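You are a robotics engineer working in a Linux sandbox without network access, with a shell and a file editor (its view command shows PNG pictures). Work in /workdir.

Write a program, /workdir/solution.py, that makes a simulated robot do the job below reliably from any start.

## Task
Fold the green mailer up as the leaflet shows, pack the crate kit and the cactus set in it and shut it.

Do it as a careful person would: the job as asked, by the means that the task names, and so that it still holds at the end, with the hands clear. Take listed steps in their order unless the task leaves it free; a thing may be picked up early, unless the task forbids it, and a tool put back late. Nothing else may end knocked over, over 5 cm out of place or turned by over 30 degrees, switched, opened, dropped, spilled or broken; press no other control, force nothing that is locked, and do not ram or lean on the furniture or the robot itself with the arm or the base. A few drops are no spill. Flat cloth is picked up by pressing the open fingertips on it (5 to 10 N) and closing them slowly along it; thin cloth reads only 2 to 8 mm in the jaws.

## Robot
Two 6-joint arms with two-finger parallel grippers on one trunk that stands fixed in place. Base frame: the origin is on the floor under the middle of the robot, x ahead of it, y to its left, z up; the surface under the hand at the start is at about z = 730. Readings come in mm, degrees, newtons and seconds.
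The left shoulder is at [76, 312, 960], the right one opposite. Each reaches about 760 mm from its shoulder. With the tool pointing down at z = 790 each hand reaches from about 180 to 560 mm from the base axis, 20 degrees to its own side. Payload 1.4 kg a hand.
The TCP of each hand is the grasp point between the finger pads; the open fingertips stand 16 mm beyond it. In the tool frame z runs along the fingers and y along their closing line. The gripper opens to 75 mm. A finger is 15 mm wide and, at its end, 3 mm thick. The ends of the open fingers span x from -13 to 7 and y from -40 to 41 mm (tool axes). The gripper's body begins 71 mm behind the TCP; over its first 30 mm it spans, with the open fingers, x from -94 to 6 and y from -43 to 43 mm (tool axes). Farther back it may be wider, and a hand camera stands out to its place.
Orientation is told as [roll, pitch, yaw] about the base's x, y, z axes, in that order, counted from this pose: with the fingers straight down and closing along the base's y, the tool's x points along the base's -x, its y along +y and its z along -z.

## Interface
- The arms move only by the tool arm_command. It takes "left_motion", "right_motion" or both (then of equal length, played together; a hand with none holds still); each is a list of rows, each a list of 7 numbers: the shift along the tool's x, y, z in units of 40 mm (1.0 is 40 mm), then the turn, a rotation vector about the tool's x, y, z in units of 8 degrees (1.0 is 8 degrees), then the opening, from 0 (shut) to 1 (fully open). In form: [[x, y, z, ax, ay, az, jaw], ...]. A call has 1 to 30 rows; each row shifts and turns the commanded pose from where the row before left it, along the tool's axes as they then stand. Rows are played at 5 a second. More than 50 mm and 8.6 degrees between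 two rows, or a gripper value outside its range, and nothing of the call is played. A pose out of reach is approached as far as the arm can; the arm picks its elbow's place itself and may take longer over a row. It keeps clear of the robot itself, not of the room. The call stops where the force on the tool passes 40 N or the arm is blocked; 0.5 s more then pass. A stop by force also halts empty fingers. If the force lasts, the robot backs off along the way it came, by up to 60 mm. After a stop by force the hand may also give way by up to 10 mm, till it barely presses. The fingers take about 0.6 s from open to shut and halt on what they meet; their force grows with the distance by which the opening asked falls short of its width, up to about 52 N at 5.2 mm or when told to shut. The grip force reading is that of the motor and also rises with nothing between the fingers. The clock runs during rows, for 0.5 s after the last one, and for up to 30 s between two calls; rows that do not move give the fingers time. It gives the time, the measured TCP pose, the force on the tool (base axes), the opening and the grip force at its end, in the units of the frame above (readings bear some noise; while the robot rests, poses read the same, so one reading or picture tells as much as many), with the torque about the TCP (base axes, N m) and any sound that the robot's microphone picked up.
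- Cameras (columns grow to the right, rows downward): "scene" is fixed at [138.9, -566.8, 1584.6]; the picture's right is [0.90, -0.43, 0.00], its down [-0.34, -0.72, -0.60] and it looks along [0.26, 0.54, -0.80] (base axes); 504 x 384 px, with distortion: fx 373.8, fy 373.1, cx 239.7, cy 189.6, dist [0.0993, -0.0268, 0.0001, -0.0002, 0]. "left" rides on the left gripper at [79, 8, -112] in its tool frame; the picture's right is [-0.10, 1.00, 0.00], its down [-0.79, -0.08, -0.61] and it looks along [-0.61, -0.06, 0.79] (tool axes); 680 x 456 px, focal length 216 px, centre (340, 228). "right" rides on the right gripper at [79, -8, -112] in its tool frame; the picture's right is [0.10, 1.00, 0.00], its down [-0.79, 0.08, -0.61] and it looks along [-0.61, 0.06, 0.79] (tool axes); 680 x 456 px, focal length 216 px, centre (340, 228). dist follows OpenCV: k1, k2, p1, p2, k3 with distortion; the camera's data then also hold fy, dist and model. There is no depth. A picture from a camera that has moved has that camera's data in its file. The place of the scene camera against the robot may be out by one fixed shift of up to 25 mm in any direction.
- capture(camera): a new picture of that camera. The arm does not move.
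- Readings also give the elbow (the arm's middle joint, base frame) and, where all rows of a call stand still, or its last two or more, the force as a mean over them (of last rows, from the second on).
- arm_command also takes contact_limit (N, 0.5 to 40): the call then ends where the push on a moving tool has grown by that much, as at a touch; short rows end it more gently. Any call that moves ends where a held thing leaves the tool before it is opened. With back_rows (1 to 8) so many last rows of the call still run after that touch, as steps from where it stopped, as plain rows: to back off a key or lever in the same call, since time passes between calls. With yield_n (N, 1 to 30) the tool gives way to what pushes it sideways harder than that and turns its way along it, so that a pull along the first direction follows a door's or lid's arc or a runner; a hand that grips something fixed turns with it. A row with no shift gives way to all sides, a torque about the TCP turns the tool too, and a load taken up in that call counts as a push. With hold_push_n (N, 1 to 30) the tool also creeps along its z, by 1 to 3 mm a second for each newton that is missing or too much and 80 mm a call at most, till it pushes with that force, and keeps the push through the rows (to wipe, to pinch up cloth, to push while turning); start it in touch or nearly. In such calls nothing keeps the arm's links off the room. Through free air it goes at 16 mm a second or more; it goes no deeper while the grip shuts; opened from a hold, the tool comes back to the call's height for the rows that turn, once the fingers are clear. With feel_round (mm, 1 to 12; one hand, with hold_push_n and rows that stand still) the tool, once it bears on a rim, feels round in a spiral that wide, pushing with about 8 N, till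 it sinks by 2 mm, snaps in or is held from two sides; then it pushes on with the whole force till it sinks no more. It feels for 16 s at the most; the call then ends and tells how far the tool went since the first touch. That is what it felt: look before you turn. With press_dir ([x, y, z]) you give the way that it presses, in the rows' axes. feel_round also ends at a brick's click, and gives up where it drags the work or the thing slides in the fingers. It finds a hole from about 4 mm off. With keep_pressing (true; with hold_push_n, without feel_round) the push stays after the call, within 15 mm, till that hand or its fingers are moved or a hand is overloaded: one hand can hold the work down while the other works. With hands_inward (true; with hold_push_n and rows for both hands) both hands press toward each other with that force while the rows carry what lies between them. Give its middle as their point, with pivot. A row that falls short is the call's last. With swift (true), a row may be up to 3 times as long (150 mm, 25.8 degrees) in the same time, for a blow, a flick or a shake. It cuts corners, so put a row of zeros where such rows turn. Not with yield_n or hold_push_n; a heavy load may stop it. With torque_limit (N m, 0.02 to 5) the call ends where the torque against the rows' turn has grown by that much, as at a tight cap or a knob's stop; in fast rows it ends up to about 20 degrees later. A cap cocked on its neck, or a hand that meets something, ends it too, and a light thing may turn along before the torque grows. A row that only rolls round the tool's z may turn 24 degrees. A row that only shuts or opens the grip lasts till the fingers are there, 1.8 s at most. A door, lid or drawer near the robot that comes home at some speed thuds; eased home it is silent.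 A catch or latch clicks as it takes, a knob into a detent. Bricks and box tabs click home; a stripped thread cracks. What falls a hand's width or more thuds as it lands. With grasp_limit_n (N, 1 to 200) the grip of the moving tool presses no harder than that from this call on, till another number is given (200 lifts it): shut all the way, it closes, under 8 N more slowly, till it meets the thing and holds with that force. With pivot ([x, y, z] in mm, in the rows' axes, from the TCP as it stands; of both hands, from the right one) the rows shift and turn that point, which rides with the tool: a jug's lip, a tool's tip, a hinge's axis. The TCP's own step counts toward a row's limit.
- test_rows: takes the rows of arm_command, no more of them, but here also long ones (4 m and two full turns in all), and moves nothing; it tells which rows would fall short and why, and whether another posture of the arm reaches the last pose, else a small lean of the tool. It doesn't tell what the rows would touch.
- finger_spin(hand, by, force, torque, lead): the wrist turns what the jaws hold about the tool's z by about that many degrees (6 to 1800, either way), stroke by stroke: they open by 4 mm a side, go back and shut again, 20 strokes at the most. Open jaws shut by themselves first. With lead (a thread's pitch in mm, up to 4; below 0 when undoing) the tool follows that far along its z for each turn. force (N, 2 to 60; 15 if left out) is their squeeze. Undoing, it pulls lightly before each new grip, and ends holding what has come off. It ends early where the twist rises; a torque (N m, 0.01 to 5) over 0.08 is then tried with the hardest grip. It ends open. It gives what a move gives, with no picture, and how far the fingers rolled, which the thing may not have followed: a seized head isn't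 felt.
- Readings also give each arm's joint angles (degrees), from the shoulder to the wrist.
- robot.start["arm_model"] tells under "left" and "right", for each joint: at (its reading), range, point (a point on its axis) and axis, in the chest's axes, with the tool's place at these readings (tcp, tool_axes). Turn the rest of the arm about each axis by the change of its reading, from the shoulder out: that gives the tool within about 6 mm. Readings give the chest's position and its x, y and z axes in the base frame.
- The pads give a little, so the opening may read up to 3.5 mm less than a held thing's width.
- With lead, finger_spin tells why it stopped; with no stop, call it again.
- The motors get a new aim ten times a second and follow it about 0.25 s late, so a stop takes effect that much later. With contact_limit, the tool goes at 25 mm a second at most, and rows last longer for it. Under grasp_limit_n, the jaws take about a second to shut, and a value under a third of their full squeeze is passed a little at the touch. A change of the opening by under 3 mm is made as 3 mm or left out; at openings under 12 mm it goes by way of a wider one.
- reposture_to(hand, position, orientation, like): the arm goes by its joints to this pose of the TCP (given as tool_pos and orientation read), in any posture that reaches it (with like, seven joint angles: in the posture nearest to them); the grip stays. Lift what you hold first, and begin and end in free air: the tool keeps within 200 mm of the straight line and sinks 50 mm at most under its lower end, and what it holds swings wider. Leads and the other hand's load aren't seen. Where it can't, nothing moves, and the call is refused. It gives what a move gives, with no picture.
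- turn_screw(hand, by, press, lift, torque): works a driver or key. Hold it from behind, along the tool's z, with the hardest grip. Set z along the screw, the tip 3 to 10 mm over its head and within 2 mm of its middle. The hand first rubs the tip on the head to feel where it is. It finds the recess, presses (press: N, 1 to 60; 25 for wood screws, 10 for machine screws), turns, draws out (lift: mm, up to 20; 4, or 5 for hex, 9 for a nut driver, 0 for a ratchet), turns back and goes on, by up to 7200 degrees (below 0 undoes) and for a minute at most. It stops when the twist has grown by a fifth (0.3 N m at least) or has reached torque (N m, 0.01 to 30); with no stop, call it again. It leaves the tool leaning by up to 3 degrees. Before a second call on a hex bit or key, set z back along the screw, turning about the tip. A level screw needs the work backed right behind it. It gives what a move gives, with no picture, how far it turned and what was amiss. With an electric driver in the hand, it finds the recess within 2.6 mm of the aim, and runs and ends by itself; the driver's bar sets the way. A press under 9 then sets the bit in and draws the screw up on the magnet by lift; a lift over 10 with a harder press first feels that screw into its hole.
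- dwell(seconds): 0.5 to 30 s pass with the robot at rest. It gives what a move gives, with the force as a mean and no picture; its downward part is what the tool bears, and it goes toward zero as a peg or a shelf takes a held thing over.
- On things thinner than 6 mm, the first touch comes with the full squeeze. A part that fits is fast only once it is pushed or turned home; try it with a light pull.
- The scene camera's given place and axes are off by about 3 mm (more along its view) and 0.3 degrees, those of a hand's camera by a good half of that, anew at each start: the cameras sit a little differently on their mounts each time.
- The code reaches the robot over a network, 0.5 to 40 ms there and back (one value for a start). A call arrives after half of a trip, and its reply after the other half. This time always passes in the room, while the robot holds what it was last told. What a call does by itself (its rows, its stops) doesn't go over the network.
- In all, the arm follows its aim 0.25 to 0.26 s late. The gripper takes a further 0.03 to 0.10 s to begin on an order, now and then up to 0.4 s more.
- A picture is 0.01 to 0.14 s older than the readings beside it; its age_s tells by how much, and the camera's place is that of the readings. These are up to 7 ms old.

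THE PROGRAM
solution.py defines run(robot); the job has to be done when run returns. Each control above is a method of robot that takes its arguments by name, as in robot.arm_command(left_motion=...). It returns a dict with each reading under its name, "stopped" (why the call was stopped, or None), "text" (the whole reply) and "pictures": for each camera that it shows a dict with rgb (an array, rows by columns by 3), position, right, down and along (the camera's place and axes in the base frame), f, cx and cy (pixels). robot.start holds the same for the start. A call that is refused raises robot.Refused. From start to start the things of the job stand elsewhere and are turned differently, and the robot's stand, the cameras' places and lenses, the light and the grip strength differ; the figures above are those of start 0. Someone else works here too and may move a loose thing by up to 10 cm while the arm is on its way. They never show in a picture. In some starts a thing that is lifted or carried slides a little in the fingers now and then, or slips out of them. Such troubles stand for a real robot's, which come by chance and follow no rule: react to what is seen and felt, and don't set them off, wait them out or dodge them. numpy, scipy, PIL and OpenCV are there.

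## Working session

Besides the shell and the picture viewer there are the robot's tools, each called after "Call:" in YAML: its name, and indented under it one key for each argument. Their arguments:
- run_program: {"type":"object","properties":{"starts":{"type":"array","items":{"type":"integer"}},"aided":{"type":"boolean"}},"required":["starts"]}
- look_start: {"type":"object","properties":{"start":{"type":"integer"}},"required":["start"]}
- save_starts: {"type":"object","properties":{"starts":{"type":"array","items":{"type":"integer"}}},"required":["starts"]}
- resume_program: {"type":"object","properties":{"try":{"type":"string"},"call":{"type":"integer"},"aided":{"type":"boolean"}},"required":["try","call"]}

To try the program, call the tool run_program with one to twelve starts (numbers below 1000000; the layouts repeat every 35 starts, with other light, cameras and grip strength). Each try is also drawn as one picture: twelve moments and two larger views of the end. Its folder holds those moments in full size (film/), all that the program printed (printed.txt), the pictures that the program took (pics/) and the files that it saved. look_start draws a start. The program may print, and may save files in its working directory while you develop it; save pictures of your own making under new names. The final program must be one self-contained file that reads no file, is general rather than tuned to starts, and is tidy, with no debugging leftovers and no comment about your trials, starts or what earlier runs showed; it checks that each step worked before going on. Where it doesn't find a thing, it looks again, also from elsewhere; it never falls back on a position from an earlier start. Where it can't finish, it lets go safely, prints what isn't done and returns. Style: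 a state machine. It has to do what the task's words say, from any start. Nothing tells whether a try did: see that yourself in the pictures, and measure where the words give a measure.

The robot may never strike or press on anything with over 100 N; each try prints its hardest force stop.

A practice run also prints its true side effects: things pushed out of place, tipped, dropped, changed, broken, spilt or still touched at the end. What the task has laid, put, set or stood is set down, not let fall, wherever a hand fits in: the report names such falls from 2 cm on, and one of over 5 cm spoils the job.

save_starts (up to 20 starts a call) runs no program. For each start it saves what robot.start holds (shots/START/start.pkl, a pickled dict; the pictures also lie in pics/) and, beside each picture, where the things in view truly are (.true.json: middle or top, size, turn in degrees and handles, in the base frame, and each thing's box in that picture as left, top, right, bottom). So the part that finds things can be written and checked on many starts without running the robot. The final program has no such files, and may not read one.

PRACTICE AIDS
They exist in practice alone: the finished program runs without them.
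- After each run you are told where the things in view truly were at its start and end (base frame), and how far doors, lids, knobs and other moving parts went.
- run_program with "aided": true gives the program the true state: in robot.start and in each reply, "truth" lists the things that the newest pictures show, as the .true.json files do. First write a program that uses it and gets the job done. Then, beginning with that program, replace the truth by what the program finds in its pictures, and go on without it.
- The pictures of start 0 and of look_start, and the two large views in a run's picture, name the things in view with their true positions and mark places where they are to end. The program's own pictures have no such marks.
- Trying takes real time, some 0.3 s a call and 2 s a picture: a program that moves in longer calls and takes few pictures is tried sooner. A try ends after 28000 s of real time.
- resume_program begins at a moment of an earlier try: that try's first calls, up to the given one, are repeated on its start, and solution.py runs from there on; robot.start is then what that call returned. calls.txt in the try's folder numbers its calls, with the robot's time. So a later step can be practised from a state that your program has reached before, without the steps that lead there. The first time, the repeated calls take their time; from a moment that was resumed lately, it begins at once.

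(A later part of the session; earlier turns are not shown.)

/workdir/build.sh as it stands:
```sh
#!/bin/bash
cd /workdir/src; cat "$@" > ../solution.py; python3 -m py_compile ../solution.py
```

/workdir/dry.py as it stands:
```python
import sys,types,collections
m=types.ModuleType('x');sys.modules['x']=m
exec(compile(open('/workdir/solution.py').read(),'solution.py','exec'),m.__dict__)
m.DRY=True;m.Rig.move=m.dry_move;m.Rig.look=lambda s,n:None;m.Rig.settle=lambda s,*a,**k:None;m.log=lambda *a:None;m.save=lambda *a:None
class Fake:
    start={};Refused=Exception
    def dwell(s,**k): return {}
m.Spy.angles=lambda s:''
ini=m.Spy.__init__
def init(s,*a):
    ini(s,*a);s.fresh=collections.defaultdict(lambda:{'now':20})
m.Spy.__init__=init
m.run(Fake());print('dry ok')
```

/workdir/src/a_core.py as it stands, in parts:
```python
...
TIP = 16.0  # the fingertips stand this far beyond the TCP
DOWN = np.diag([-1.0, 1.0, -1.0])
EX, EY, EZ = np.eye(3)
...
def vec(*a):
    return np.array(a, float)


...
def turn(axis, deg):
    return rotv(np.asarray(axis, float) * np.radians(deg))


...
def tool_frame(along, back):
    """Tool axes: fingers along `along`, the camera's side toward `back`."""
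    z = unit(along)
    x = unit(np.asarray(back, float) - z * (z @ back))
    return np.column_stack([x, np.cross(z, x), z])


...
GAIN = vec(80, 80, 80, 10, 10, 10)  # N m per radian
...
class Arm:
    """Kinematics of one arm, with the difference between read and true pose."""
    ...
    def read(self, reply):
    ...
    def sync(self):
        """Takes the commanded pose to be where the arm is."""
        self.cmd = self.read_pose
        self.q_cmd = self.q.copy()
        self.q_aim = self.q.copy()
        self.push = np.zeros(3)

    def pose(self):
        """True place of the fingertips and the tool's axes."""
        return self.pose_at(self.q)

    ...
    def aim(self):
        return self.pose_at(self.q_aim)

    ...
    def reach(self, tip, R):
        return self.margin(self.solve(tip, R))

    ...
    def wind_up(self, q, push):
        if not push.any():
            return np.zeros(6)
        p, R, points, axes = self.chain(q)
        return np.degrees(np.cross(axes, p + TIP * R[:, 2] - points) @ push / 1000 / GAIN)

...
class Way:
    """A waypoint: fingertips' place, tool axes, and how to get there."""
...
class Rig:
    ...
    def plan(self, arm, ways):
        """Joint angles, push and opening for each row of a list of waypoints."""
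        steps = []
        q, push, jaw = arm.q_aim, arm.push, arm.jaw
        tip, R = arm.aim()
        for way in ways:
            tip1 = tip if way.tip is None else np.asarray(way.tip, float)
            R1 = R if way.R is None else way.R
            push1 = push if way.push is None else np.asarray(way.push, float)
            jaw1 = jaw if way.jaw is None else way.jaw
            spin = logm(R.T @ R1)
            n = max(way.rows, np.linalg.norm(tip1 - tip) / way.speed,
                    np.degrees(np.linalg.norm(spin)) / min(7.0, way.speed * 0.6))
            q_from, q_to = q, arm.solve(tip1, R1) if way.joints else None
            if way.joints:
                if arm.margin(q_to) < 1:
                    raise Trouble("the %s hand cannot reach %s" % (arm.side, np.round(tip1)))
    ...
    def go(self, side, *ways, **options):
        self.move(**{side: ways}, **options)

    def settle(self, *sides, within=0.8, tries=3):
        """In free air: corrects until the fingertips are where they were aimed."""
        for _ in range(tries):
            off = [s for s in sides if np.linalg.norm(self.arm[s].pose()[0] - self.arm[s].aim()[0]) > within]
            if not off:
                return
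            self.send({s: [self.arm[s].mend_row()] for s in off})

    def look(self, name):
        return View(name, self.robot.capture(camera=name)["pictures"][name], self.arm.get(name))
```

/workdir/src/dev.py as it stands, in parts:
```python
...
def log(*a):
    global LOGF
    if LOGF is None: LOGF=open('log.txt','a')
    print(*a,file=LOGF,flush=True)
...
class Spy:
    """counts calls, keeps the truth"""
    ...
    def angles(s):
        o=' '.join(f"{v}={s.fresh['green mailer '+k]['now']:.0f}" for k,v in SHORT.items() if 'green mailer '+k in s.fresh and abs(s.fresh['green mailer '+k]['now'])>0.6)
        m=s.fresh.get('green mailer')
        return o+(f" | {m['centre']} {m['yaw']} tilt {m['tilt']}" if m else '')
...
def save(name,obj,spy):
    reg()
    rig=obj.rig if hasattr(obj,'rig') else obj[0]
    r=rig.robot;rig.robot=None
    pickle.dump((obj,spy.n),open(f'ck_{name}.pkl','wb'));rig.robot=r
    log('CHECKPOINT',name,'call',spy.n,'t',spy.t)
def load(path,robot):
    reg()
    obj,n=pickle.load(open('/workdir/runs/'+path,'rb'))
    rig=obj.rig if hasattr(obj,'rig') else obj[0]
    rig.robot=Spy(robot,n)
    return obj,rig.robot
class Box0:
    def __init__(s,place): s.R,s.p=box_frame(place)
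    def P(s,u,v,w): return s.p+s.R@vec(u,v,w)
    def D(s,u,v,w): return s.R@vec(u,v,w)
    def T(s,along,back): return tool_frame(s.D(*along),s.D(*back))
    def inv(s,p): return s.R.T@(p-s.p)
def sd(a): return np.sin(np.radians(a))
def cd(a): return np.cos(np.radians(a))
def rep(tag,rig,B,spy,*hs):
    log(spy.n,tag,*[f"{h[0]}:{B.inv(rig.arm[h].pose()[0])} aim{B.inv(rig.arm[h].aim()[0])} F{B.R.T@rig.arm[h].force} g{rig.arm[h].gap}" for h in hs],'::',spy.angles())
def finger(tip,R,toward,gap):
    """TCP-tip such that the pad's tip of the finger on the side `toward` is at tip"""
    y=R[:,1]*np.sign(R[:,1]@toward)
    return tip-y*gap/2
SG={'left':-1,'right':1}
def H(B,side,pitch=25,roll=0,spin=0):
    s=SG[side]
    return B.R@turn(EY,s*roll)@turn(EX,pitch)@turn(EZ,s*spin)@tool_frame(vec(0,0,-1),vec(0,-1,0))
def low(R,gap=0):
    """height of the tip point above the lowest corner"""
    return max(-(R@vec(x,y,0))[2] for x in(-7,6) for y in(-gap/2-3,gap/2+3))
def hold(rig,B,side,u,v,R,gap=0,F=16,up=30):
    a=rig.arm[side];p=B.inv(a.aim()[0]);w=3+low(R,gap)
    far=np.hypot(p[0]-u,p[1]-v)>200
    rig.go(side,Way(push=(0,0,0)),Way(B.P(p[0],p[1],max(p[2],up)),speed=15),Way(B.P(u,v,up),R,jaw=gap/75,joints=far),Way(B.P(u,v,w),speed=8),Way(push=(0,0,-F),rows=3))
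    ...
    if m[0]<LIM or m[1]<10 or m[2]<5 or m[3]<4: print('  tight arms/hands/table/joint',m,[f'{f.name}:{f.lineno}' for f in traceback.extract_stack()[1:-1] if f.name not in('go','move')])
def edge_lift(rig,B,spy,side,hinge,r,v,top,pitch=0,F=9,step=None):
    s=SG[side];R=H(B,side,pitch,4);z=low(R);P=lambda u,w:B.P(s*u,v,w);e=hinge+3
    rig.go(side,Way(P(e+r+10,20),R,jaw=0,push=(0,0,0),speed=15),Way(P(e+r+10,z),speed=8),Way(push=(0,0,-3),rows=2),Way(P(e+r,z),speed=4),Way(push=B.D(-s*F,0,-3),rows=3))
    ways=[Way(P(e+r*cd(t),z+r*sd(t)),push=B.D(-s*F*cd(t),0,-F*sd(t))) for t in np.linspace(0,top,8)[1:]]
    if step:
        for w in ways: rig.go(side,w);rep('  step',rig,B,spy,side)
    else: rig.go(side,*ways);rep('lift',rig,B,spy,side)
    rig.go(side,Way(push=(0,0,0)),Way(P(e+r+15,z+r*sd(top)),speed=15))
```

```bash
cd /workdir && cat $(ls -d runs/* | tail -1)/log.txt
```

```text
44   step r:[121.7  72.8   5. ] aim[126.8  74.    7.9] F[ 5.5  0.6 -1.8] g0.0 :: lid=1 Rbe=6 | [398.0, 28.0, 732.0] -102.0 tilt 0
45   step r:[121.6  72.8   8.2] aim[126.5  74.3  13.4] F[6.6 0.2 0.1] g0.0 :: lid=1 Rbe=10 | [398.0, 28.0, 732.0] -102.0 tilt 0
46   step r:[121.3  72.9  10.7] aim[123.9  74.   19.3] F[ 6.4 -0.2 -0.3] g0.0 :: lid=1 Rbe=13 | [398.0, 28.0, 732.0] -102.0 tilt 0
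47   step r:[82.4 74.5 25. ] aim[121.   74.   24.8] F[ 0.9 -1.9  0.1] g0.0 :: lid=1 | [398.0, 28.0, 732.0] -102.0 tilt 0
48   step r:[80.3 74.5 26.9] aim[117.3  74.   29.8] F[ 2.  -2.2  0.1] g0.0 :: lid=1 | [398.0, 28.0, 732.0] -102.0 tilt 0
49   step r:[83.8 72.9 27.6] aim[113.   74.   34.2] F[ 1.5 -0.9 -0.9] g0.0 :: lid=1 | [398.0, 28.0, 732.0] -102.0 tilt 0
50   step r:[85.9 71.2 26.5] aim[108.2  73.8  37.7] F[ 0.6 -0.7  0.4] g0.0 :: lid=1 | [398.0, 28.0, 732.0] -102.0 tilt 0
54 rel :: lid=1 | [398.0, 28.0, 732.0] -102.0 tilt 0
```

```bash
cd /workdir && cat > src/e3.py <<'EOF'
def run(robot):
    (rig,place),spy=load('011_start0/ck_cal.pkl',robot);B=Box0(place)
    A=lambda n:spy.fresh['green mailer '+n]['now']
    r=rig.arm['right'];N='right front ear'
    rig.go('right',Way(B.P(140,-72,30),H(B,'right',0,5),joints=True),free=True)
    hold(rig,B,'left',-52,-76,H(B,'left',0),50,F=32)
    rig.look('right')
    for gap,lean,F in((0,4,4),(40,8,4),(0,4,8),(40,8,8),(0,4,13),(40,8,13)):
        R=H(B,'right',0,lean);z=3*sd(lean)
        f=lambda u,w:finger(B.P(u+(3 if gap==0 else 0),-72,w),R,B.D(1,0,0),gap)
        pos=lambda:B.inv(r.pose()[0]-f(0,0)+B.P(0,0,0))[::2]
        rig.go('right',Way(f(138,20),R,jaw=gap/75,push=(0,0,0),speed=15),Way(f(135,z),speed=8),Way(push=(0,0,-3),rows=2))
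        rig.go('right',Way(f(124.8,z),speed=4),Way(push=B.D(-F,0,-3),rows=3));p1=pos();o=[];a=0
        for w in np.arange(3,26,1.5):
            rig.go('right',Way(f(80+44.8*cd(a),z+w),push=B.D(-F,0,-F*sd(a)*.5),speed=40));a=A(N);p=pos();Fo=B.R.T@r.force
            o.append(f'{a:.0f}/{p[1]-p1[1]-44.8*sd(a):.1f}/{Fo[0]:.0f},{Fo[2]:.0f}')
            if p[0]<100 or a>30: break
        rig.go('right',Way(push=(0,0,0)),Way(f(138,35),speed=15))
        log(gap,lean,F,' '.join(o),spy.angles())
EOF
./build.sh a_core.py b_view.py dev.py e3.py; python3 dry.py | tail -3
```

```text
dry ok
```

Call:
resume_program:
  try: "011_start0"
  call: 39
  aided: true

```text
start 0: the program crashed; ended at 131 s after 71 calls; force stops 0; side effects: mailer front is still touched; mailer right front ear is still touched; picture: runs/021_start0/film.png
truly, at the start (base frame, mm): green mailer middle [398.0, 28.0, 731.0], turned -102.0 degrees; crate kit middle [585.0, 206.0, 738.0], turned -118.0 degrees; green mailer inside top [402.0, 27.0, 733.0], turned -102.0 degrees; cactus set middle [526.0, -179.0, 738.0], turned -158.0 degrees; stair tread middle [271.0, -570.0, 772.0], turned -180.0 degrees; stair tread middle [368.0, -570.0, 772.0], turned -180.0 degrees; newel post middle [470.0, -542.0, 769.0], turned 180.0 degrees; glazed roof panel middle [118.0, -560.0, 738.0], turned 180.0 degrees; stair tread middle [271.0, -662.0, 772.0], turned -180.0 degrees; stair tread middle [368.0, -662.0, 772.0], turned -180.0 degrees; pole sleeve middle [520.0, -542.0, 763.0], turned 180.0 degrees; green mailer left inner wall middle [434.0, 200.0, 731.0], turned to -0.0 degrees (shut 90.0, open 0.0); tiled stair base middle [520.0, -675.0, 839.0], turned 180.0 degrees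; green mailer right inner wall middle [363.0, -145.0, 731.0], turned to -0.0 degrees (shut 90.0, open 0.0); green mailer left wall top middle [428.0, 169.0, 731.0], turned to -0.0 degrees (shut 90.0, open 0.0); green mailer right wall top middle [369.0, -114.0, 731.0], turned to -0.0 degrees (shut 90.0, open 0.0)
truly, at the end (base frame, mm): green mailer middle [399.0, 29.0, 732.0], turned -102.0 degrees; crate kit middle [585.0, 206.0, 738.0], turned -118.0 degrees; green mailer inside top [403.0, 28.0, 733.0], turned -102.0 degrees; cactus set middle [526.0, -179.0, 738.0], turned -158.0 degrees; green mailer right front ear middle [304.0, -55.0, 735.0], turned to 10.2 degrees (shut 90.0, open 0.0); green mailer front wall middle [323.0, 44.0, 731.0], turned to 0.0 degrees (shut 90.0, open 0.0); green mailer left front ear middle [344.0, 143.0, 732.0], turned to 0.1 degrees (shut 90.0, open 0.0); green mailer right outer wall middle [376.0, -82.0, 732.0], turned to 0.1 degrees (shut 90.0, open 0.0); green mailer right wall top middle [370.0, -113.0, 732.0], turned to 0.1 degrees (shut 90.0, open 0.0); green mailer left outer wall middle [421.0, 139.0, 732.0], turned to 0.2 degrees (shut 90.0, open 0.0); green mailer right inner wall middle [363.0, -144.0, 732.0], turned to -0.0 degrees (shut 90.0, open 0.0); green mailer left wall top middle [428.0, 171.0, 732.0], turned to 0.2 degrees (shut 90.0, open 0.0); green mailer right back ear middle [453.0, -85.0, 732.0], turned to 0.0 degrees (shut 90.0, open 0.0); green mailer left inner wall middle [434.0, 201.0, 732.0], turned to -0.0 degrees (shut 90.0, open 0.0); green mailer left back ear middle [493.0, 112.0, 732.0], turned to 0.0 degrees (shut 90.0, open 0.0); green mailer back wall middle [475.0, 13.0, 732.0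], turned to -0.1 degrees (shut 90.0, open 0.0)
truly, parts that move: green mailer left inner wall turns from 90 (shut) to 0 (open) degrees: -0 at the start, -0 to -0 on the way, -0 at the end; green mailer right inner wall turns from 90 (shut) to 0 (open) degrees: -0 at the start, -0 to -0 on the way, -0 at the end; green mailer left wall top turns from 90 (shut) to 0 (open) degrees: -0 at the start, -0 to 0.2 on the way, 0.2 at the end; green mailer right wall top turns from 90 (shut) to 0 (open) degrees: -0 at the start, -0 to 0.1 on the way, 0.1 at the end; green mailer left front ear turns from 90 (shut) to 0 (open) degrees: 0 at the start, 0 to 0.1 on the way, 0.1 at the end; green mailer left outer wall turns from 90 (shut) to 0 (open) degrees: 0.1 at the start, 0.1 to 0.2 on the way, 0.2 at the end; green mailer right outer wall turns from 90 (shut) to 0 (open) degrees: -0 at the start, -0 to 0.1 on the way, 0.1 at the end; green mailer right front ear turns from 90 (shut) to 0 (open) degrees: 0 at the start, 0 to 31 on the way, 10.2 at the end
Traceback (most recent call last):
  File "solution.py", line 587, in run
    rig.go('right',Way(f(80+44.8*cd(a),z+w),push=B.D(-F,0,-F*sd(a)*.5),speed=40));a=A(N);p=pos();Fo=B.R.T@r.force
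    ~~~~~~^^^^^^^^^^^^^^^^^^^^^^^^^^^^^^^^^^^^^^^^^^^^^^^^^^^^^^^^^^^^^^^^^^^^^^^
  File "solution.py", line 305, in go
    self.move(**{side: ways}, **options)
    ~~~~~~~~~^^^^^^^^^^^^^^^^^^^^^^^^^^^
  File "solution.py", line 299, in move
    self.send(rows, **options)
    ~~~~~~~~~^^^^^^^^^^^^^^^^^
  File "solution.py", line 285, in send
    raise Trouble("a move was cut short: %s" % (reply["stopped"] or short[0]))
sol.Trouble: a move was cut short: right hand out of reach, approached as far as the arm can: row 1 (row 1: the arm would meet the other arm; short by 13.0 mm and 2.0 degrees)
```

```bash
cd /workdir && cat $(ls -d runs/* | tail -1)/log.txt
```

```text
0 4 4 6/0.4/4,-2 6/0.3/3,-1 6/0.4/4,-1 9/0.5/4,-1 -0/12.6/1,-1 -0/17.4/1,-0 -0/18.2/0,-1 -0/20.0/-0,-1  | [398.0, 28.0, 732.0] -102.0 tilt 0
40 8 4 3/0.9/2,-3 8/0.9/2,-2 8/0.5/3,-1 9/0.7/2,-1 10/0.6/2,-2 11/0.7/2,-1 13/0.6/3,-2 15/0.9/3,-2 17/1.0/4,-2 19/1.1/3,-2 3/18.8/1,-2 3/27.3/-2,-2 3/28.0/-1,-1 3/27.9/-1,-1 3/29.7/0,-0 3/31.5/-1,-2 Rfe=3 | [398.0, 28.0, 732.0] -102.0 tilt 0
0 4 8 10/-1.5/8,-1 10/-1.5/8,-2 10/-1.5/7,-0 13/-1.6/6,-2 15/-1.3/7,1 15/-1.4/7,-0 18/-1.7/8,-0 19/-1.7/7,0 21/-1.7/6,-0 24/-1.6/7,1 24/-1.7/8,0 31/-1.7/8,1 Rfe=10 | [398.0, 28.0, 732.0] -102.0 tilt 0
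40 8 8 14/-3.7/6,-0 14/-4.0/7,1 14/-3.9/8,-1 17/-3.9/7,0 18/-3.7/8,0 19/-3.8/8,1 23/-4.0/8,-1 24/-4.1/9,0 25/-4.0/7,-0 28/-3.8/7,-0 31/-3.9/7,1 Rfe=12 | [398.0, 28.0, 732.0] -102.0 tilt 0
0 4 13 27/-8.2/12,3 30/-9.3/15,7 31/-8.4/11,5 Rfe=12 | [399.0, 29.0, 732.0] -102.0 tilt 0
   # 110 ['right hand out of reach, approached as far as the arm can: row 1 (row 1: the arm would meet the other arm; short by 13.0 mm and 2.0 degrees)']
```

```bash
cd /workdir
python3 - <<'EOF'
s=open('/workdir/src/dev.py').read()
a=s.index('def edge_lift')
s=s[:a]+'''def edge_lift(rig,B,spy,side,hinge,r,v,top,pitch=0,F=8,step=None):
    s=SG[side];R=H(B,side,pitch,9);z=6*sd(pitch)+.4;P=lambda u,w:finger(B.P(s*u,v,w),R,B.D(s,0,0),40);e=hinge
    rig.go(side,Way(P(e+r+10,20),R,jaw=40/75,push=(0,0,0),speed=15),Way(P(e+r+10,z),speed=8),Way(push=(0,0,-3),rows=2),Way(P(e+r,z),speed=4),Way(push=B.D(-s*F,0,-3),rows=3))
    ways=[Way(P(e+r*cd(t),z+r*sd(t)),push=B.D(-s*F*cd(t),0,-F*sd(t))) for t in np.linspace(0,top,8)[1:]]
    if step:
        for w in ways: rig.go(side,w);rep('  step',rig,B,spy,side)
    else: rig.go(side,*ways);rep('lift',rig,B,spy,side)
    rig.go(side,Way(push=(0,0,0)),Way(P(e+r+10,z+r*sd(top)+15),speed=15))
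'''
open('/workdir/src/dev.py','w').write(s)
EOF
cat > src/e3.py <<'EOF'
def run(robot):
    (rig,place),spy=load('011_start0/ck_cal.pkl',robot);B=Box0(place)
    A=lambda n:spy.fresh['green mailer '+n]['now']
    def see(tag,*hs):
        rig.look('left');rig.look('right');rig.look('scene');rep(tag,rig,B,spy,*hs)
    rig.go('right',Way(B.P(140,72,30),H(B,'right',8,5),joints=True),free=True)
    hold(rig,B,'left',-52,76,H(B,'left',10),50,F=28)
    rig.look('right')
    edge_lift(rig,B,spy,'right',80,44.8,74,56,pitch=8);see('rel')
    if A('right back ear')<8: return
    RR=H(B,'right',5,55);z=low(RR)
    rig.go('right',Way(B.P(145,88,30),RR,jaw=0))
    hold(rig,B,'left',-15,10,H(B,'left',10),70,F=25)
    rig.go('right',Way(B.P(135,88,z),speed=8),Way(B.P(88,90,z),speed=6));rep('under',rig,B,spy,'right')
    arc=lambda t,u,r=44:B.P(u,48.6+r*cd(t)+7*sd(t),1.5+r*sd(t)-4*cd(t))
    rig.go('right',Way(B.P(86,91,z+15),speed=5));rep('up',rig,B,spy,'right')
    rig.go('right',Way(arc(30,70),speed=8),*[Way(arc(t,55),speed=10) for t in(40,50,60)]);see('60','right')
    hold(rig,B,'left',-15,-72,H(B,'left',0,15,90),55,up=40,F=25)
    save('b60',(rig,place),spy)
    rig.go('right',*[Way(arc(t,45),H(B,'right',0,55),speed=10) for t in range(70,121,10)]);see('120','right')
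    rig.go('left',Way(push=(0,0,0)),Way(B.P(-30,-90,30)),Way(B.P(-190,-90,60)))
    for t in(135,150,165,175):
        rig.go('right',Way(arc(t-7,45),speed=10),Way(arc(t,45),speed=10));rep(t,rig,B,spy,'right')
    rig.go('right',Way(push=(0,0,-8),rows=2));see('175','right')
    rig.go('right',Way(push=(0,0,0)),*[Way(arc(t,50),speed=15) for t in range(160,59,-20)]);see('rel')
    save('back',(rig,place),spy)
EOF
./build.sh a_core.py b_view.py dev.py e3.py; python3 dry.py | tail -3
```

```text
dry ok
```

Call:
resume_program:
  try: "011_start0"
  call: 39
  aided: true

```text
start 0: the program ran to its end; ended at 102 s after 35 calls; force stops 0; side effects: none; picture: runs/022_start0/film.png
truly, at the start (base frame, mm): green mailer middle [398.0, 28.0, 731.0], turned -102.0 degrees; crate kit middle [585.0, 206.0, 738.0], turned -118.0 degrees; green mailer inside top [402.0, 27.0, 733.0], turned -102.0 degrees; cactus set middle [526.0, -179.0, 738.0], turned -158.0 degrees; stair tread middle [271.0, -570.0, 772.0], turned -180.0 degrees; stair tread middle [368.0, -570.0, 772.0], turned -180.0 degrees; newel post middle [470.0, -542.0, 769.0], turned 180.0 degrees; glazed roof panel middle [118.0, -560.0, 738.0], turned 180.0 degrees; stair tread middle [271.0, -662.0, 772.0], turned -180.0 degrees; stair tread middle [368.0, -662.0, 772.0], turned -180.0 degrees; pole sleeve middle [520.0, -542.0, 763.0], turned 180.0 degrees; green mailer left inner wall middle [434.0, 200.0, 731.0], turned to -0.0 degrees (shut 90.0, open 0.0); tiled stair base middle [520.0, -675.0, 839.0], turned 180.0 degrees; green mailer right inner wall middle [363.0, -145.0, 731.0], turned to -0.0 degrees (shut 90.0, open 0.0); green mailer left wall top middle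 [428.0, 169.0, 731.0], turned to -0.0 degrees (shut 90.0, open 0.0); green mailer right wall top middle [369.0, -114.0, 731.0], turned to -0.0 degrees (shut 90.0, open 0.0)
truly, at the end (base frame, mm): green mailer middle [380.0, 89.0, 732.0], turned -98.0 degrees; crate kit middle [590.0, 222.0, 738.0], turned -120.0 degrees; green mailer inside top [384.0, 88.0, 733.0], turned -98.0 degrees; cactus set middle [526.0, -179.0, 738.0], turned -158.0 degrees; green mailer right back ear middle [442.0, -18.0, 744.0], turned to 36.5 degrees (shut 90.0, open 0.0); green mailer right lid wing middle [519.0, -25.0, 732.0], turned to 0.0 degrees (shut 90.0, open 0.0); green mailer left front ear middle [319.0, 199.0, 732.0], turned to 1.3 degrees (shut 90.0, open 0.0); green mailer left wall top middle [401.0, 232.0, 732.0], turned to 0.6 degrees (shut 90.0, open 0.0); green mailer left outer wall middle [396.0, 200.0, 732.0], turned to 0.2 degrees (shut 90.0, open 0.0); green mailer left inner wall middle [405.0, 263.0, 732.0], turned to 0.4 degrees (shut 90.0, open 0.0); green mailer right outer wall middle [365.0, -23.0, 732.0], turned to -0.0 degrees (shut 90.0, open 0.0); green mailer right wall top middle [360.0, -55.0, 732.0], turned to 0.1 degrees (shut 90.0, open 0.0); green mailer right inner wall middle [356.0, -86.0, 732.0], turned to -0.0 degrees (shut 90.0, open 0.0); green mailer back wall middle [457.0, 78.0, 732.0], turned to 0.2 degrees (shut 90.0, open 0.0); green mailer lid middle [532.0, 67.0, 732.0], turned to -0.1 degrees (shut 90.0, open 0.0); green mailer left back ear middle [470.0, 178.0, 732.0], turned to 0.9 degrees (shut 90.0, open 0.0)
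truly, parts that move: green mailer left inner wall turns from 90 (shut) to 0 (open) degrees: -0 at the start, -0 to 0.4 on the way, 0.4 at the end; green mailer right inner wall turns from 90 (shut) to 0 (open) degrees: -0 at the start, -0 to -0 on the way, -0 at the end; green mailer left wall top turns from 90 (shut) to 0 (open) degrees: -0 at the start, -0 to 0.6 on the way, 0.6 at the end; green mailer right wall top turns from 90 (shut) to 0 (open) degrees: -0 at the start, -0 to 0.1 on the way, 0.1 at the end; green mailer left front ear turns from 90 (shut) to 0 (open) degrees: 0 at the start, 0 to 1.4 on the way, 1.3 at the end; green mailer left outer wall turns from 90 (shut) to 0 (open) degrees: 0.1 at the start, 0.1 to 0.8 on the way, 0.2 at the end; green mailer right outer wall turns from 90 (shut) to 0 (open) degrees: -0 at the start, -0 to 0.4 on the way, -0 at the end; green mailer right front ear turns from 90 (shut) to 0 (open) degrees: 0 at the start, 0 to 0.1 on the way, 0.1 at the end
```

```bash
cd /workdir && cat $(ls -d runs/* | tail -1)/log.txt
```

```text
44 lift r:[72.3 68.1 29.3] aim[85.3 74.  41.5] F[ 1.5 -1.  -0.2] g39.8 :: lid=1 Rbe=9 | [398.0, 28.0, 732.0] -102.0 tilt 0
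48 rel :: lid=1 Rbe=9 | [398.0, 28.0, 732.0] -102.0 tilt 0
51 under r:[96.3 92.1 -0. ] aim[89.8 90.6  2.9] F[ 3.3 -1.6  1.1] g0.0 :: Rbe=36 | [398.0, 28.0, 731.0] -102.0 tilt 0
52 up r:[90.6 91.4  9.8] aim[85.6 91.9 18.8] F[ 0.2  3.3 -3.3] g0.0 :: B=2 Rbe=48 | [398.0, 28.0, 731.0] -102.0 tilt 0
56 60 r:[79.8 91.   7.2] aim[55.  76.6 37.5] F[ 4.5  2.1 -3.9] g0.0 :: B=10 Rbe=58 | [398.0, 28.0, 731.0] -101.0 tilt 0
CHECKPOINT b60 call 57 t 90.4
61 120 r:[45.8 35.8 37.6] aim[45.  32.7 41.6] F[ 0.7  2.2 -1.4] g0.0 :: Lfe=1 Lo=1 Rbe=75 | [384.0, 73.0, 731.0] -97.0 tilt 0
63 135 r:[44.4 25.5 34.7] aim[45.1 22.3 35.1] F[-0.9  1.8 -0.2] g0.0 :: Lfe=1 Lbe=1 Rbe=36 | [380.0, 89.0, 732.0] -98.0 tilt 0
64 150 r:[44.8 15.7 26.9] aim[45.1 13.9 26.7] F[0.6 1.2 1.5] g0.0 :: Lfe=1 Lbe=1 Rbe=36 | [380.0, 89.0, 732.0] -98.0 tilt 0
65 165 r:[44.9  9.7 16.7] aim[45.   7.9 16.8] F[0.9 1.2 2. ] g0.0 :: Lfe=1 Lbe=1 Rbe=36 | [380.0, 89.0, 732.0] -98.0 tilt 0
66 175 r:[44.4  6.9  7.8] aim[45.   5.4  9.3] F[0.5 0.4 0.4] g0.0 :: Lfe=1 Lbe=1 Rbe=36 | [380.0, 89.0, 732.0] -98.0 tilt 0
70 175 r:[47.8  7.8  1.3] aim[45.   5.4  9.3] F[-0.3  0.5  8.4] g0.0 :: Lfe=1 Lbe=1 Rbe=36 | [380.0, 89.0, 732.0] -98.0 tilt 0
74 rel :: Lfe=1 Lbe=1 Rbe=36 | [380.0, 89.0, 732.0] -98.0 tilt 0
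CHECKPOINT back call 74 t 102.3
```

```bash
cd /workdir
grep -h "fold" runs/010_start19/log.txt runs/009_start19/log.txt | cut -c1-120
```

```text
fold 30 [106.5 161.7  10.3] [ 1.5  1.3 -1.8] 31.2 -> 30.6 30.4
fold 45 [104.4 162.1  17.1] [-0.1  0.6 -2.9] 38.3 -> 27.6 27.4
fold 60 [ 99.8 162.2  23.2] [ 2.1  0.6 -2. ] 46.9 -> 38.6 38.4
fold 75 [ 93.1 162.6  28.2] [ 2.1 -1.  -1.4] 56.9 -> 40.4 40.2
fold 90 [ 84.9 163.5  29.3] [ 1.1 -0.6 -1.5] 68.6 -> 41.5 41.3
fold 105 [ 74.3 163.4  31.1] [ 2.9 -0.6  0.6] 86.4 -> 53.0 52.7
fold 120 [ 65.  164.9  31.4] [ 3.6 -1.4  1.2] 101.0 -> 54.3 53.5
fold 135 [ 55.9 165.7  27.6] [ 2.9 -2.6  1.3] 116.9 -> 58.0 58.0
fold 150 [ 49.  165.8  24. ] [ 1.4 -1.2  2. ] 129.8 -> 66.3 66.0
fold 165 [ 42.5 165.3  18.1] [ 1.6 -1.7  3. ] 145.2 -> 74.1 74.0
fold 178 [ 39.  165.8  11.5] [ 1.6 -1.8  2.3] 158.6 -> 81.1 81.0
fold 30 [106.9 161.4  10.8] [-0.4  1.9 -1.2] -0.0 -> -0.0 0.0
fold 45 [102.1 162.6  21.8] [ 0.2  1.1 -1.8] 0.0 -> 0.0 0.0
fold 60 [ 93.9 164.5  28.7] [-0.5  0.7 -0.8] 0.0 -> 0.0 0.0
fold 75 [ 85.2 164.9  33.2] [-0.1  0.2 -1.7] 0.0 -> 0.0 0.0
fold 90 [ 78.3 164.2  34. ] [ 1.7 -0.1 -0.8] 0.0 -> 0.0 0.0
fold 105 [ 68.4 164.8  35.6] [ 1.1 -3.1  0.9] 0.0 -> 0.0 0.0
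fold 120 [ 59.3 166.1  33.5] [-0.8 -1.4  1.3] 0.0 -> 0.0 0.0
fold 135 [ 52.3 165.6  29.5] [ 0.7 -1.9  1.1] 0.0 -> 0.0 0.0
fold 150 [ 46.7 164.8  22. ] [ 1.4 -1.5  1.7] 0.0 -> 0.0 0.0
fold 165 [ 42.  165.6  14.8] [ 1.1 -1.9  1.3] 0.0 -> 0.0 0.0
fold 178 [ 40.5 166.4   7.2] [ 1.  -1.9  1.5] 0.0 -> 0.0 0.0
```

```bash
cd /workdir
cat > tmp/r.py <<'EOF'
exec(open('src/a_core.py').read());exec(open('src/b_view.py').read());exec(open('src/dev.py').read())
st=pickle.load(open('shots/0/start.pkl','rb'));a=Arm(st,'right')
for yaw in(-90,-110):
  for roll in(0,10):
    print('yaw',yaw,'roll',roll)
    for x in(335,370,400,430):
        B=Box0(vec(x,0,yaw));o=[]
        for u in(70,0,-60):
            best=None
            for t in range(0,70,3):
                R=B.R@turn(EX,-t)@turn(EY,roll)@turn(EZ,90)@tool_frame(vec(0,0,-1),vec(0,-1,0))
                if a.reach(B.P(u,-46-30*cd(t),3+30*sd(t)),R)<4: break
                best=t
            o.append(best)
        print(x,o)
EOF
python3 tmp/r.py
```

```text
yaw -90 roll 0
335 [42, 36, 30]
370 [39, 30, 21]
400 [33, 27, 18]
430 [30, 21, 12]
yaw -90 roll 10
335 [48, 45, 39]
370 [42, 39, 33]
400 [39, 33, 27]
430 [33, 30, 21]
yaw -110 roll 0
335 [54, 48, 33]
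370 [48, 39, 21]
400 [42, 30, 9]
430 [36, 24, None]
yaw -110 roll 10
335 [63, 57, 51]
370 [57, 51, 39]
400 [51, 45, 30]
430 [45, 36, 18]
```

```bash
cd /workdir && python3 - <<'EOF'
s=open('src/a_core.py').read()
s=s.replace("self.push = np.zeros(3)","self.push = np.zeros(4)")
s=s.replace("""        return np.degrees(np.cross(axes, p + TIP * R[:, 2] - points) @ push / 1000 / GAIN)""","""        spot = p + TIP * R[:, 2] + push[3] * R[:, 1]
        return np.degrees(np.cross(axes, spot - points) @ push[:3] / 1000 / GAIN)""")
s=s.replace("else np.asarray(way.push, float)","else np.r_[way.push, 0.0][:4]")
open('src/a_core.py','w').write(s)
s=open('src/dev.py').read()
s=s.replace("    rig.robot=Spy(robot,n)\n","    rig.robot=Spy(robot,n)\n    for a in rig.arm.values(): a.push=np.r_[a.push,0][:4]\n")
s+='''
def peel(rig,B,spy,side,C,d,r,back,tilt,top,N=10,P=25,inset=3,clear=4,stepwise=True):
    """C on the hinge, d toward the free edge r away"""
    a=rig.arm[side];d=vec(*d,0);ax=np.cross(d,EZ);back=vec(*back,0);gap=r+inset+clear
    R0=tool_frame(vec(0,0,-1),back);R0=turn(np.cross(EZ,back),tilt)@R0
    sy=np.sign(R0[:,1]@d);z=6*abs(sd(tilt));pivot=vec(*C,3+z)-d*inset
    def pose(t,g,up=0):
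        R=turn(ax,t)@R0
        return dict(tip=B.P(*(pivot+R[:,1]*sy*g/2+EZ*(up+3*max(0,sd(t))))),R=B.R@R)
    t0=-np.degrees(3/gap)-1
    far=np.linalg.norm(a.aim()[0]-pose(t0,gap)['tip'])>120
    rig.go(side,Way(**pose(t0,gap,25),jaw=gap/75,joints=far),Way(**pose(t0,gap,6),speed=8),free=True);rig.settle(side);rig.look(side)
    rig.go(side,Way(**pose(t0,gap),speed=4),Way(push=(0,0,-P,-sy*gap*.38),rows=3));rep('press',rig,B,spy,side)
    g=r+inset
    rig.go(side,Way(jaw=0),Way(**pose(t0,g),rows=4),grasp_limit_n=N);rep(f'pinch {rig.reply[side+"_grasp_force"]}',rig,B,spy,side)
    ways=[Way(**pose(t,g),push=(0,0,-P,-sy*g*.5),speed=10) for t in np.linspace(t0,top,9)[1:]]
    for k in range(0,8,2 if stepwise else 8): rig.go(side,*ways[k:k+(2 if stepwise else 8)]);rep(' roll',rig,B,spy,side)
    rig.go(side,Way(jaw=min(1,(g+12)/75)),Way(rows=2),Way(push=(0,0,0),rows=2),Way(**pose(top*.6,g,45),speed=15),grasp_limit_n=200);rep('free',rig,B,spy)
'''
open('src/dev.py','w').write(s)
EOF
cat > src/e3.py <<'EOF'
def run(robot):
    (rig,place),spy=load('011_start0/ck_cal.pkl',robot);B=Box0(place)
    peel(rig,B,spy,'right',(55,-48.6),(0,-1),57.5,(1,0),5,38)
    peel(rig,B,spy,'right',(91,48.6),(0,1),55,(1,0),8,50,clear=3)
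    rig.go('right',Way(vec(270,-380,900),DOWN,joints=True))
    peel(rig,B,spy,'left',(-141.3,-24),(-1,0),63.2,(0,-1),0,45,clear=4)
EOF
./build.sh a_core.py b_view.py dev.py e3.py; python3 dry.py 2>&1| tail -3
```

```text
  tight arms/hands/table/joint [ 99.  303.2  75.4   1.8] ['run:595', 'peel:591']
  tight arms/hands/table/joint [ 99.  282.2  75.4   1.8] ['run:595', 'peel:592']
dry ok
```

```bash
cd /workdir && sed -i 's/(0,-1),0,45,clear=4/(0,-1),5,42,clear=4/' src/e3.py && ./build.sh a_core.py b_view.py dev.py e3.py; python3 dry.py 2>&1| tail -3
```

```text
  tight arms/hands/table/joint [ 99.  303.2  75.4   1.8] ['run:595', 'peel:591']
  tight arms/hands/table/joint [ 99.  282.2  75.4   1.8] ['run:595', 'peel:592']
dry ok
```

Call:
resume_program:
  try: "011_start0"
  call: 39
  aided: true

```text
start 0: the program ran to its end; ended at 123 s after 36 calls; force stops 0; side effects: none; picture: runs/023_start0/film.png
truly, at the start (base frame, mm): green mailer middle [398.0, 28.0, 731.0], turned -102.0 degrees; crate kit middle [585.0, 206.0, 738.0], turned -118.0 degrees; green mailer inside top [402.0, 27.0, 733.0], turned -102.0 degrees; cactus set middle [526.0, -179.0, 738.0], turned -158.0 degrees; stair tread middle [271.0, -570.0, 772.0], turned -180.0 degrees; stair tread middle [368.0, -570.0, 772.0], turned -180.0 degrees; newel post middle [470.0, -542.0, 769.0], turned 180.0 degrees; glazed roof panel middle [118.0, -560.0, 738.0], turned 180.0 degrees; stair tread middle [271.0, -662.0, 772.0], turned -180.0 degrees; stair tread middle [368.0, -662.0, 772.0], turned -180.0 degrees; pole sleeve middle [520.0, -542.0, 763.0], turned 180.0 degrees; green mailer left inner wall middle [434.0, 200.0, 731.0], turned to -0.0 degrees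 (shut 90.0, open 0.0); tiled stair base middle [520.0, -675.0, 839.0], turned 180.0 degrees; green mailer right inner wall middle [363.0, -145.0, 731.0], turned to -0.0 degrees (shut 90.0, open 0.0); green mailer left wall top middle [428.0, 169.0, 731.0], turned to -0.0 degrees (shut 90.0, open 0.0); green mailer right wall top middle [369.0, -114.0, 731.0], turned to -0.0 degrees (shut 90.0, open 0.0)
truly, at the end (base frame, mm): green mailer middle [386.0, 24.0, 732.0], turned -101.0 degrees; crate kit middle [585.0, 206.0, 738.0], turned -118.0 degrees; green mailer inside top [390.0, 24.0, 733.0], turned -101.0 degrees; cactus set middle [526.0, -179.0, 738.0], turned -158.0 degrees; green mailer left inner wall middle [419.0, 196.0, 739.0], turned to 16.1 degrees (shut 90.0, open 0.0); green mailer left wall top middle [413.0, 167.0, 732.0], turned to -0.4 degrees (shut 90.0, open 0.0); green mailer left outer wall middle [407.0, 135.0, 732.0], turned to 0.0 degrees (shut 90.0, open 0.0); green mailer left front ear middle [331.0, 137.0, 738.0], turned to 0.2 degrees (shut 90.0, open 0.0); green mailer left back ear middle [480.0, 109.0, 732.0], turned to 0.2 degrees (shut 90.0, open 0.0); green mailer front wall middle [311.0, 39.0, 738.0], turned to 12.5 degrees (shut 90.0, open 0.0); green mailer left lid wing middle [554.0, 87.0, 732.0], turned to 0.1 degrees (shut 90.0, open 0.0); green mailer back wall middle [462.0, 10.0, 732.0], turned to -0.0 degrees (shut 90.0, open 0.0); green mailer lid middle [537.0, -4.0, 732.0], turned to 0.0 degrees (shut 90.0, open 0.0); stair tread middle [271.0, -570.0, 772.0], turned -180.0 degrees; stair tread middle [368.0, -570.0, 772.0], turned -180.0 degrees; green mailer right front ear middle [293.0, -61.0, 737.0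], turned to 0.1 degrees (shut 90.0, open 0.0)
truly, parts that move: green mailer left inner wall turns from 90 (shut) to 0 (open) degrees: -0 at the start, -0 to 43.4 on the way, 16.1 at the end; green mailer right inner wall turns from 90 (shut) to 0 (open) degrees: -0 at the start, -0 to -0 on the way, -0 at the end; green mailer left wall top turns from 90 (shut) to 0 (open) degrees: -0 at the start, -0.4 to 1 on the way, -0.4 at the end; green mailer right wall top turns from 90 (shut) to 0 (open) degrees: -0 at the start, -0 to 0.3 on the way, 0.2 at the end; green mailer left front ear turns from 90 (shut) to 0 (open) degrees: 0 at the start, 0 to 0.2 on the way, 0.2 at the end; green mailer left outer wall turns from 90 (shut) to 0 (open) degrees: 0.1 at the start, -0.2 to 0.3 on the way, 0 at the end; green mailer right outer wall turns from 90 (shut) to 0 (open) degrees: -0 at the start, -0.3 to 0.4 on the way, 0 at the end; green mailer right front ear turns from 90 (shut) to 0 (open) degrees: 0 at the start, 0 to 0.1 on the way, 0.1 at the end
```

```bash
cd /workdir && cat $(ls -d runs/* | tail -1)/log.txt
```

```text
45 press r:[ 54.8 -79.6   0.4] aim[ 55.3 -77.9   0.9] F[ 1.1  3.3 26.8] g63.7 ::  | [398.0, 28.0, 732.0] -102.0 tilt 0
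46 pinch 12.9 r:[ 54.4 -84.   -0.3] aim[ 54.4 -77.8   1.3] F[-0.3 -2.2 27.1] g54.6 ::  | [397.0, 28.0, 732.0] -102.0 tilt 0
47  roll r:[ 55.  -81.4   4.3] aim[ 55.3 -75.1   7.4] F[-0.1 -3.2 25.7] g54.6 :: F=9 | [397.0, 28.0, 732.0] -102.0 tilt 0
48  roll r:[ 54.5 -78.9   9.3] aim[ 55.  -74.5  13.3] F[-0.2 -4.  23.5] g54.3 :: F=20 | [397.0, 28.0, 731.0] -102.0 tilt 0
49  roll r:[ 54.1 -75.6  13.4] aim[ 55.  -72.4  18.9] F[ 0.6 -4.5 24.3] g54.1 :: F=29 | [397.0, 28.0, 731.0] -102.0 tilt 0
50  roll r:[ 53.6 -71.6  17.2] aim[ 55.  -69.4  24. ] F[-2.5  0.6 23.1] g53.8 :: F=40 | [397.0, 28.0, 731.0] -102.0 tilt 0
51 free :: F=12 | [399.0, 25.0, 732.0] -102.0 tilt 0
57 press r:[90.6 78.3 -2.3] aim[91.1 75.9  1.4] F[ 0.  -0.7 24.2] g60.6 :: F=12 | [399.0, 25.0, 732.0] -102.0 tilt 0
58 pinch 9.9 r:[90.8 78.8 -1. ] aim[90.7 75.   2.7] F[-1.7  0.8 23.1] g56.9 :: F=12 | [400.0, 25.0, 732.0] -101.0 tilt 0
59  roll r:[91.5 68.4  3.5] aim[91.  74.2  9.2] F[ 0.8 -1.6 22.9] g37.7 :: F=12 | [400.0, 25.0, 732.0] -101.0 tilt 0
60  roll r:[91.8 55.5  3. ] aim[91.  72.3 16.4] F[-1.4 -1.2 20.7] g10.4 :: F=12 | [402.0, 25.0, 732.0] -101.0 tilt 0
61  roll r:[93.5 50.5  0.5] aim[91.  68.8 22.8] F[-2.1  0.1 17.3] g0.0 :: F=12 | [403.0, 24.0, 732.0] -101.0 tilt 0
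62  roll r:[95.3 48.5 -1.2] aim[91.3 64.1 27.7] F[-2.3  2.  17.4] g0.0 :: F=12 | [403.0, 24.0, 732.0] -101.0 tilt 0
63 free :: F=12 | [387.0, 21.0, 732.0] -101.0 tilt 0
69 press l:[-175.9  -25.1   -2.6] aim[-173.3  -24.2    1.5] F[ 2.9  1.4 23.8] g70.2 :: F=12 | [387.0, 21.0, 732.0] -101.0 tilt 0
70 pinch 6.2 l:[-174.   -25.1   -2.5] aim[-171.5  -24.     1.5] F[-0.2  0.1 24.2] g60.6 :: F=12 | [387.0, 25.0, 732.0] -101.0 tilt 0
71  roll l:[-172.3  -25.5    2.9] aim[-171.1  -23.8    8.4] F[-0.9  0.6 22.5] g58.5 :: F=12 Li=10 | [387.0, 25.0, 732.0] -101.0 tilt 0
72  roll l:[-168.9  -25.2    8.9] aim[-169.5  -24.    15.4] F[-1.4  0.2 21.5] g58.0 :: F=12 Lt=1 Li=22 | [387.0, 25.0, 732.0] -101.0 tilt 0
73  roll l:[-166.5  -24.9   13.7] aim[-166.8  -24.    21.9] F[-1.2  1.9 21.2] g55.1 :: F=12 Li=32 | [387.0, 25.0, 732.0] -101.0 tilt 0
74  roll l:[-162.1  -24.8   17.3] aim[-162.9  -24.    27.7] F[-3.2 -0.7 21.8] g55.1 :: F=12 Li=43 | [387.0, 25.0, 732.0] -101.0 tilt 0
75 free :: F=12 Li=16 | [386.0, 24.0, 732.0] -101.0 tilt 0
```

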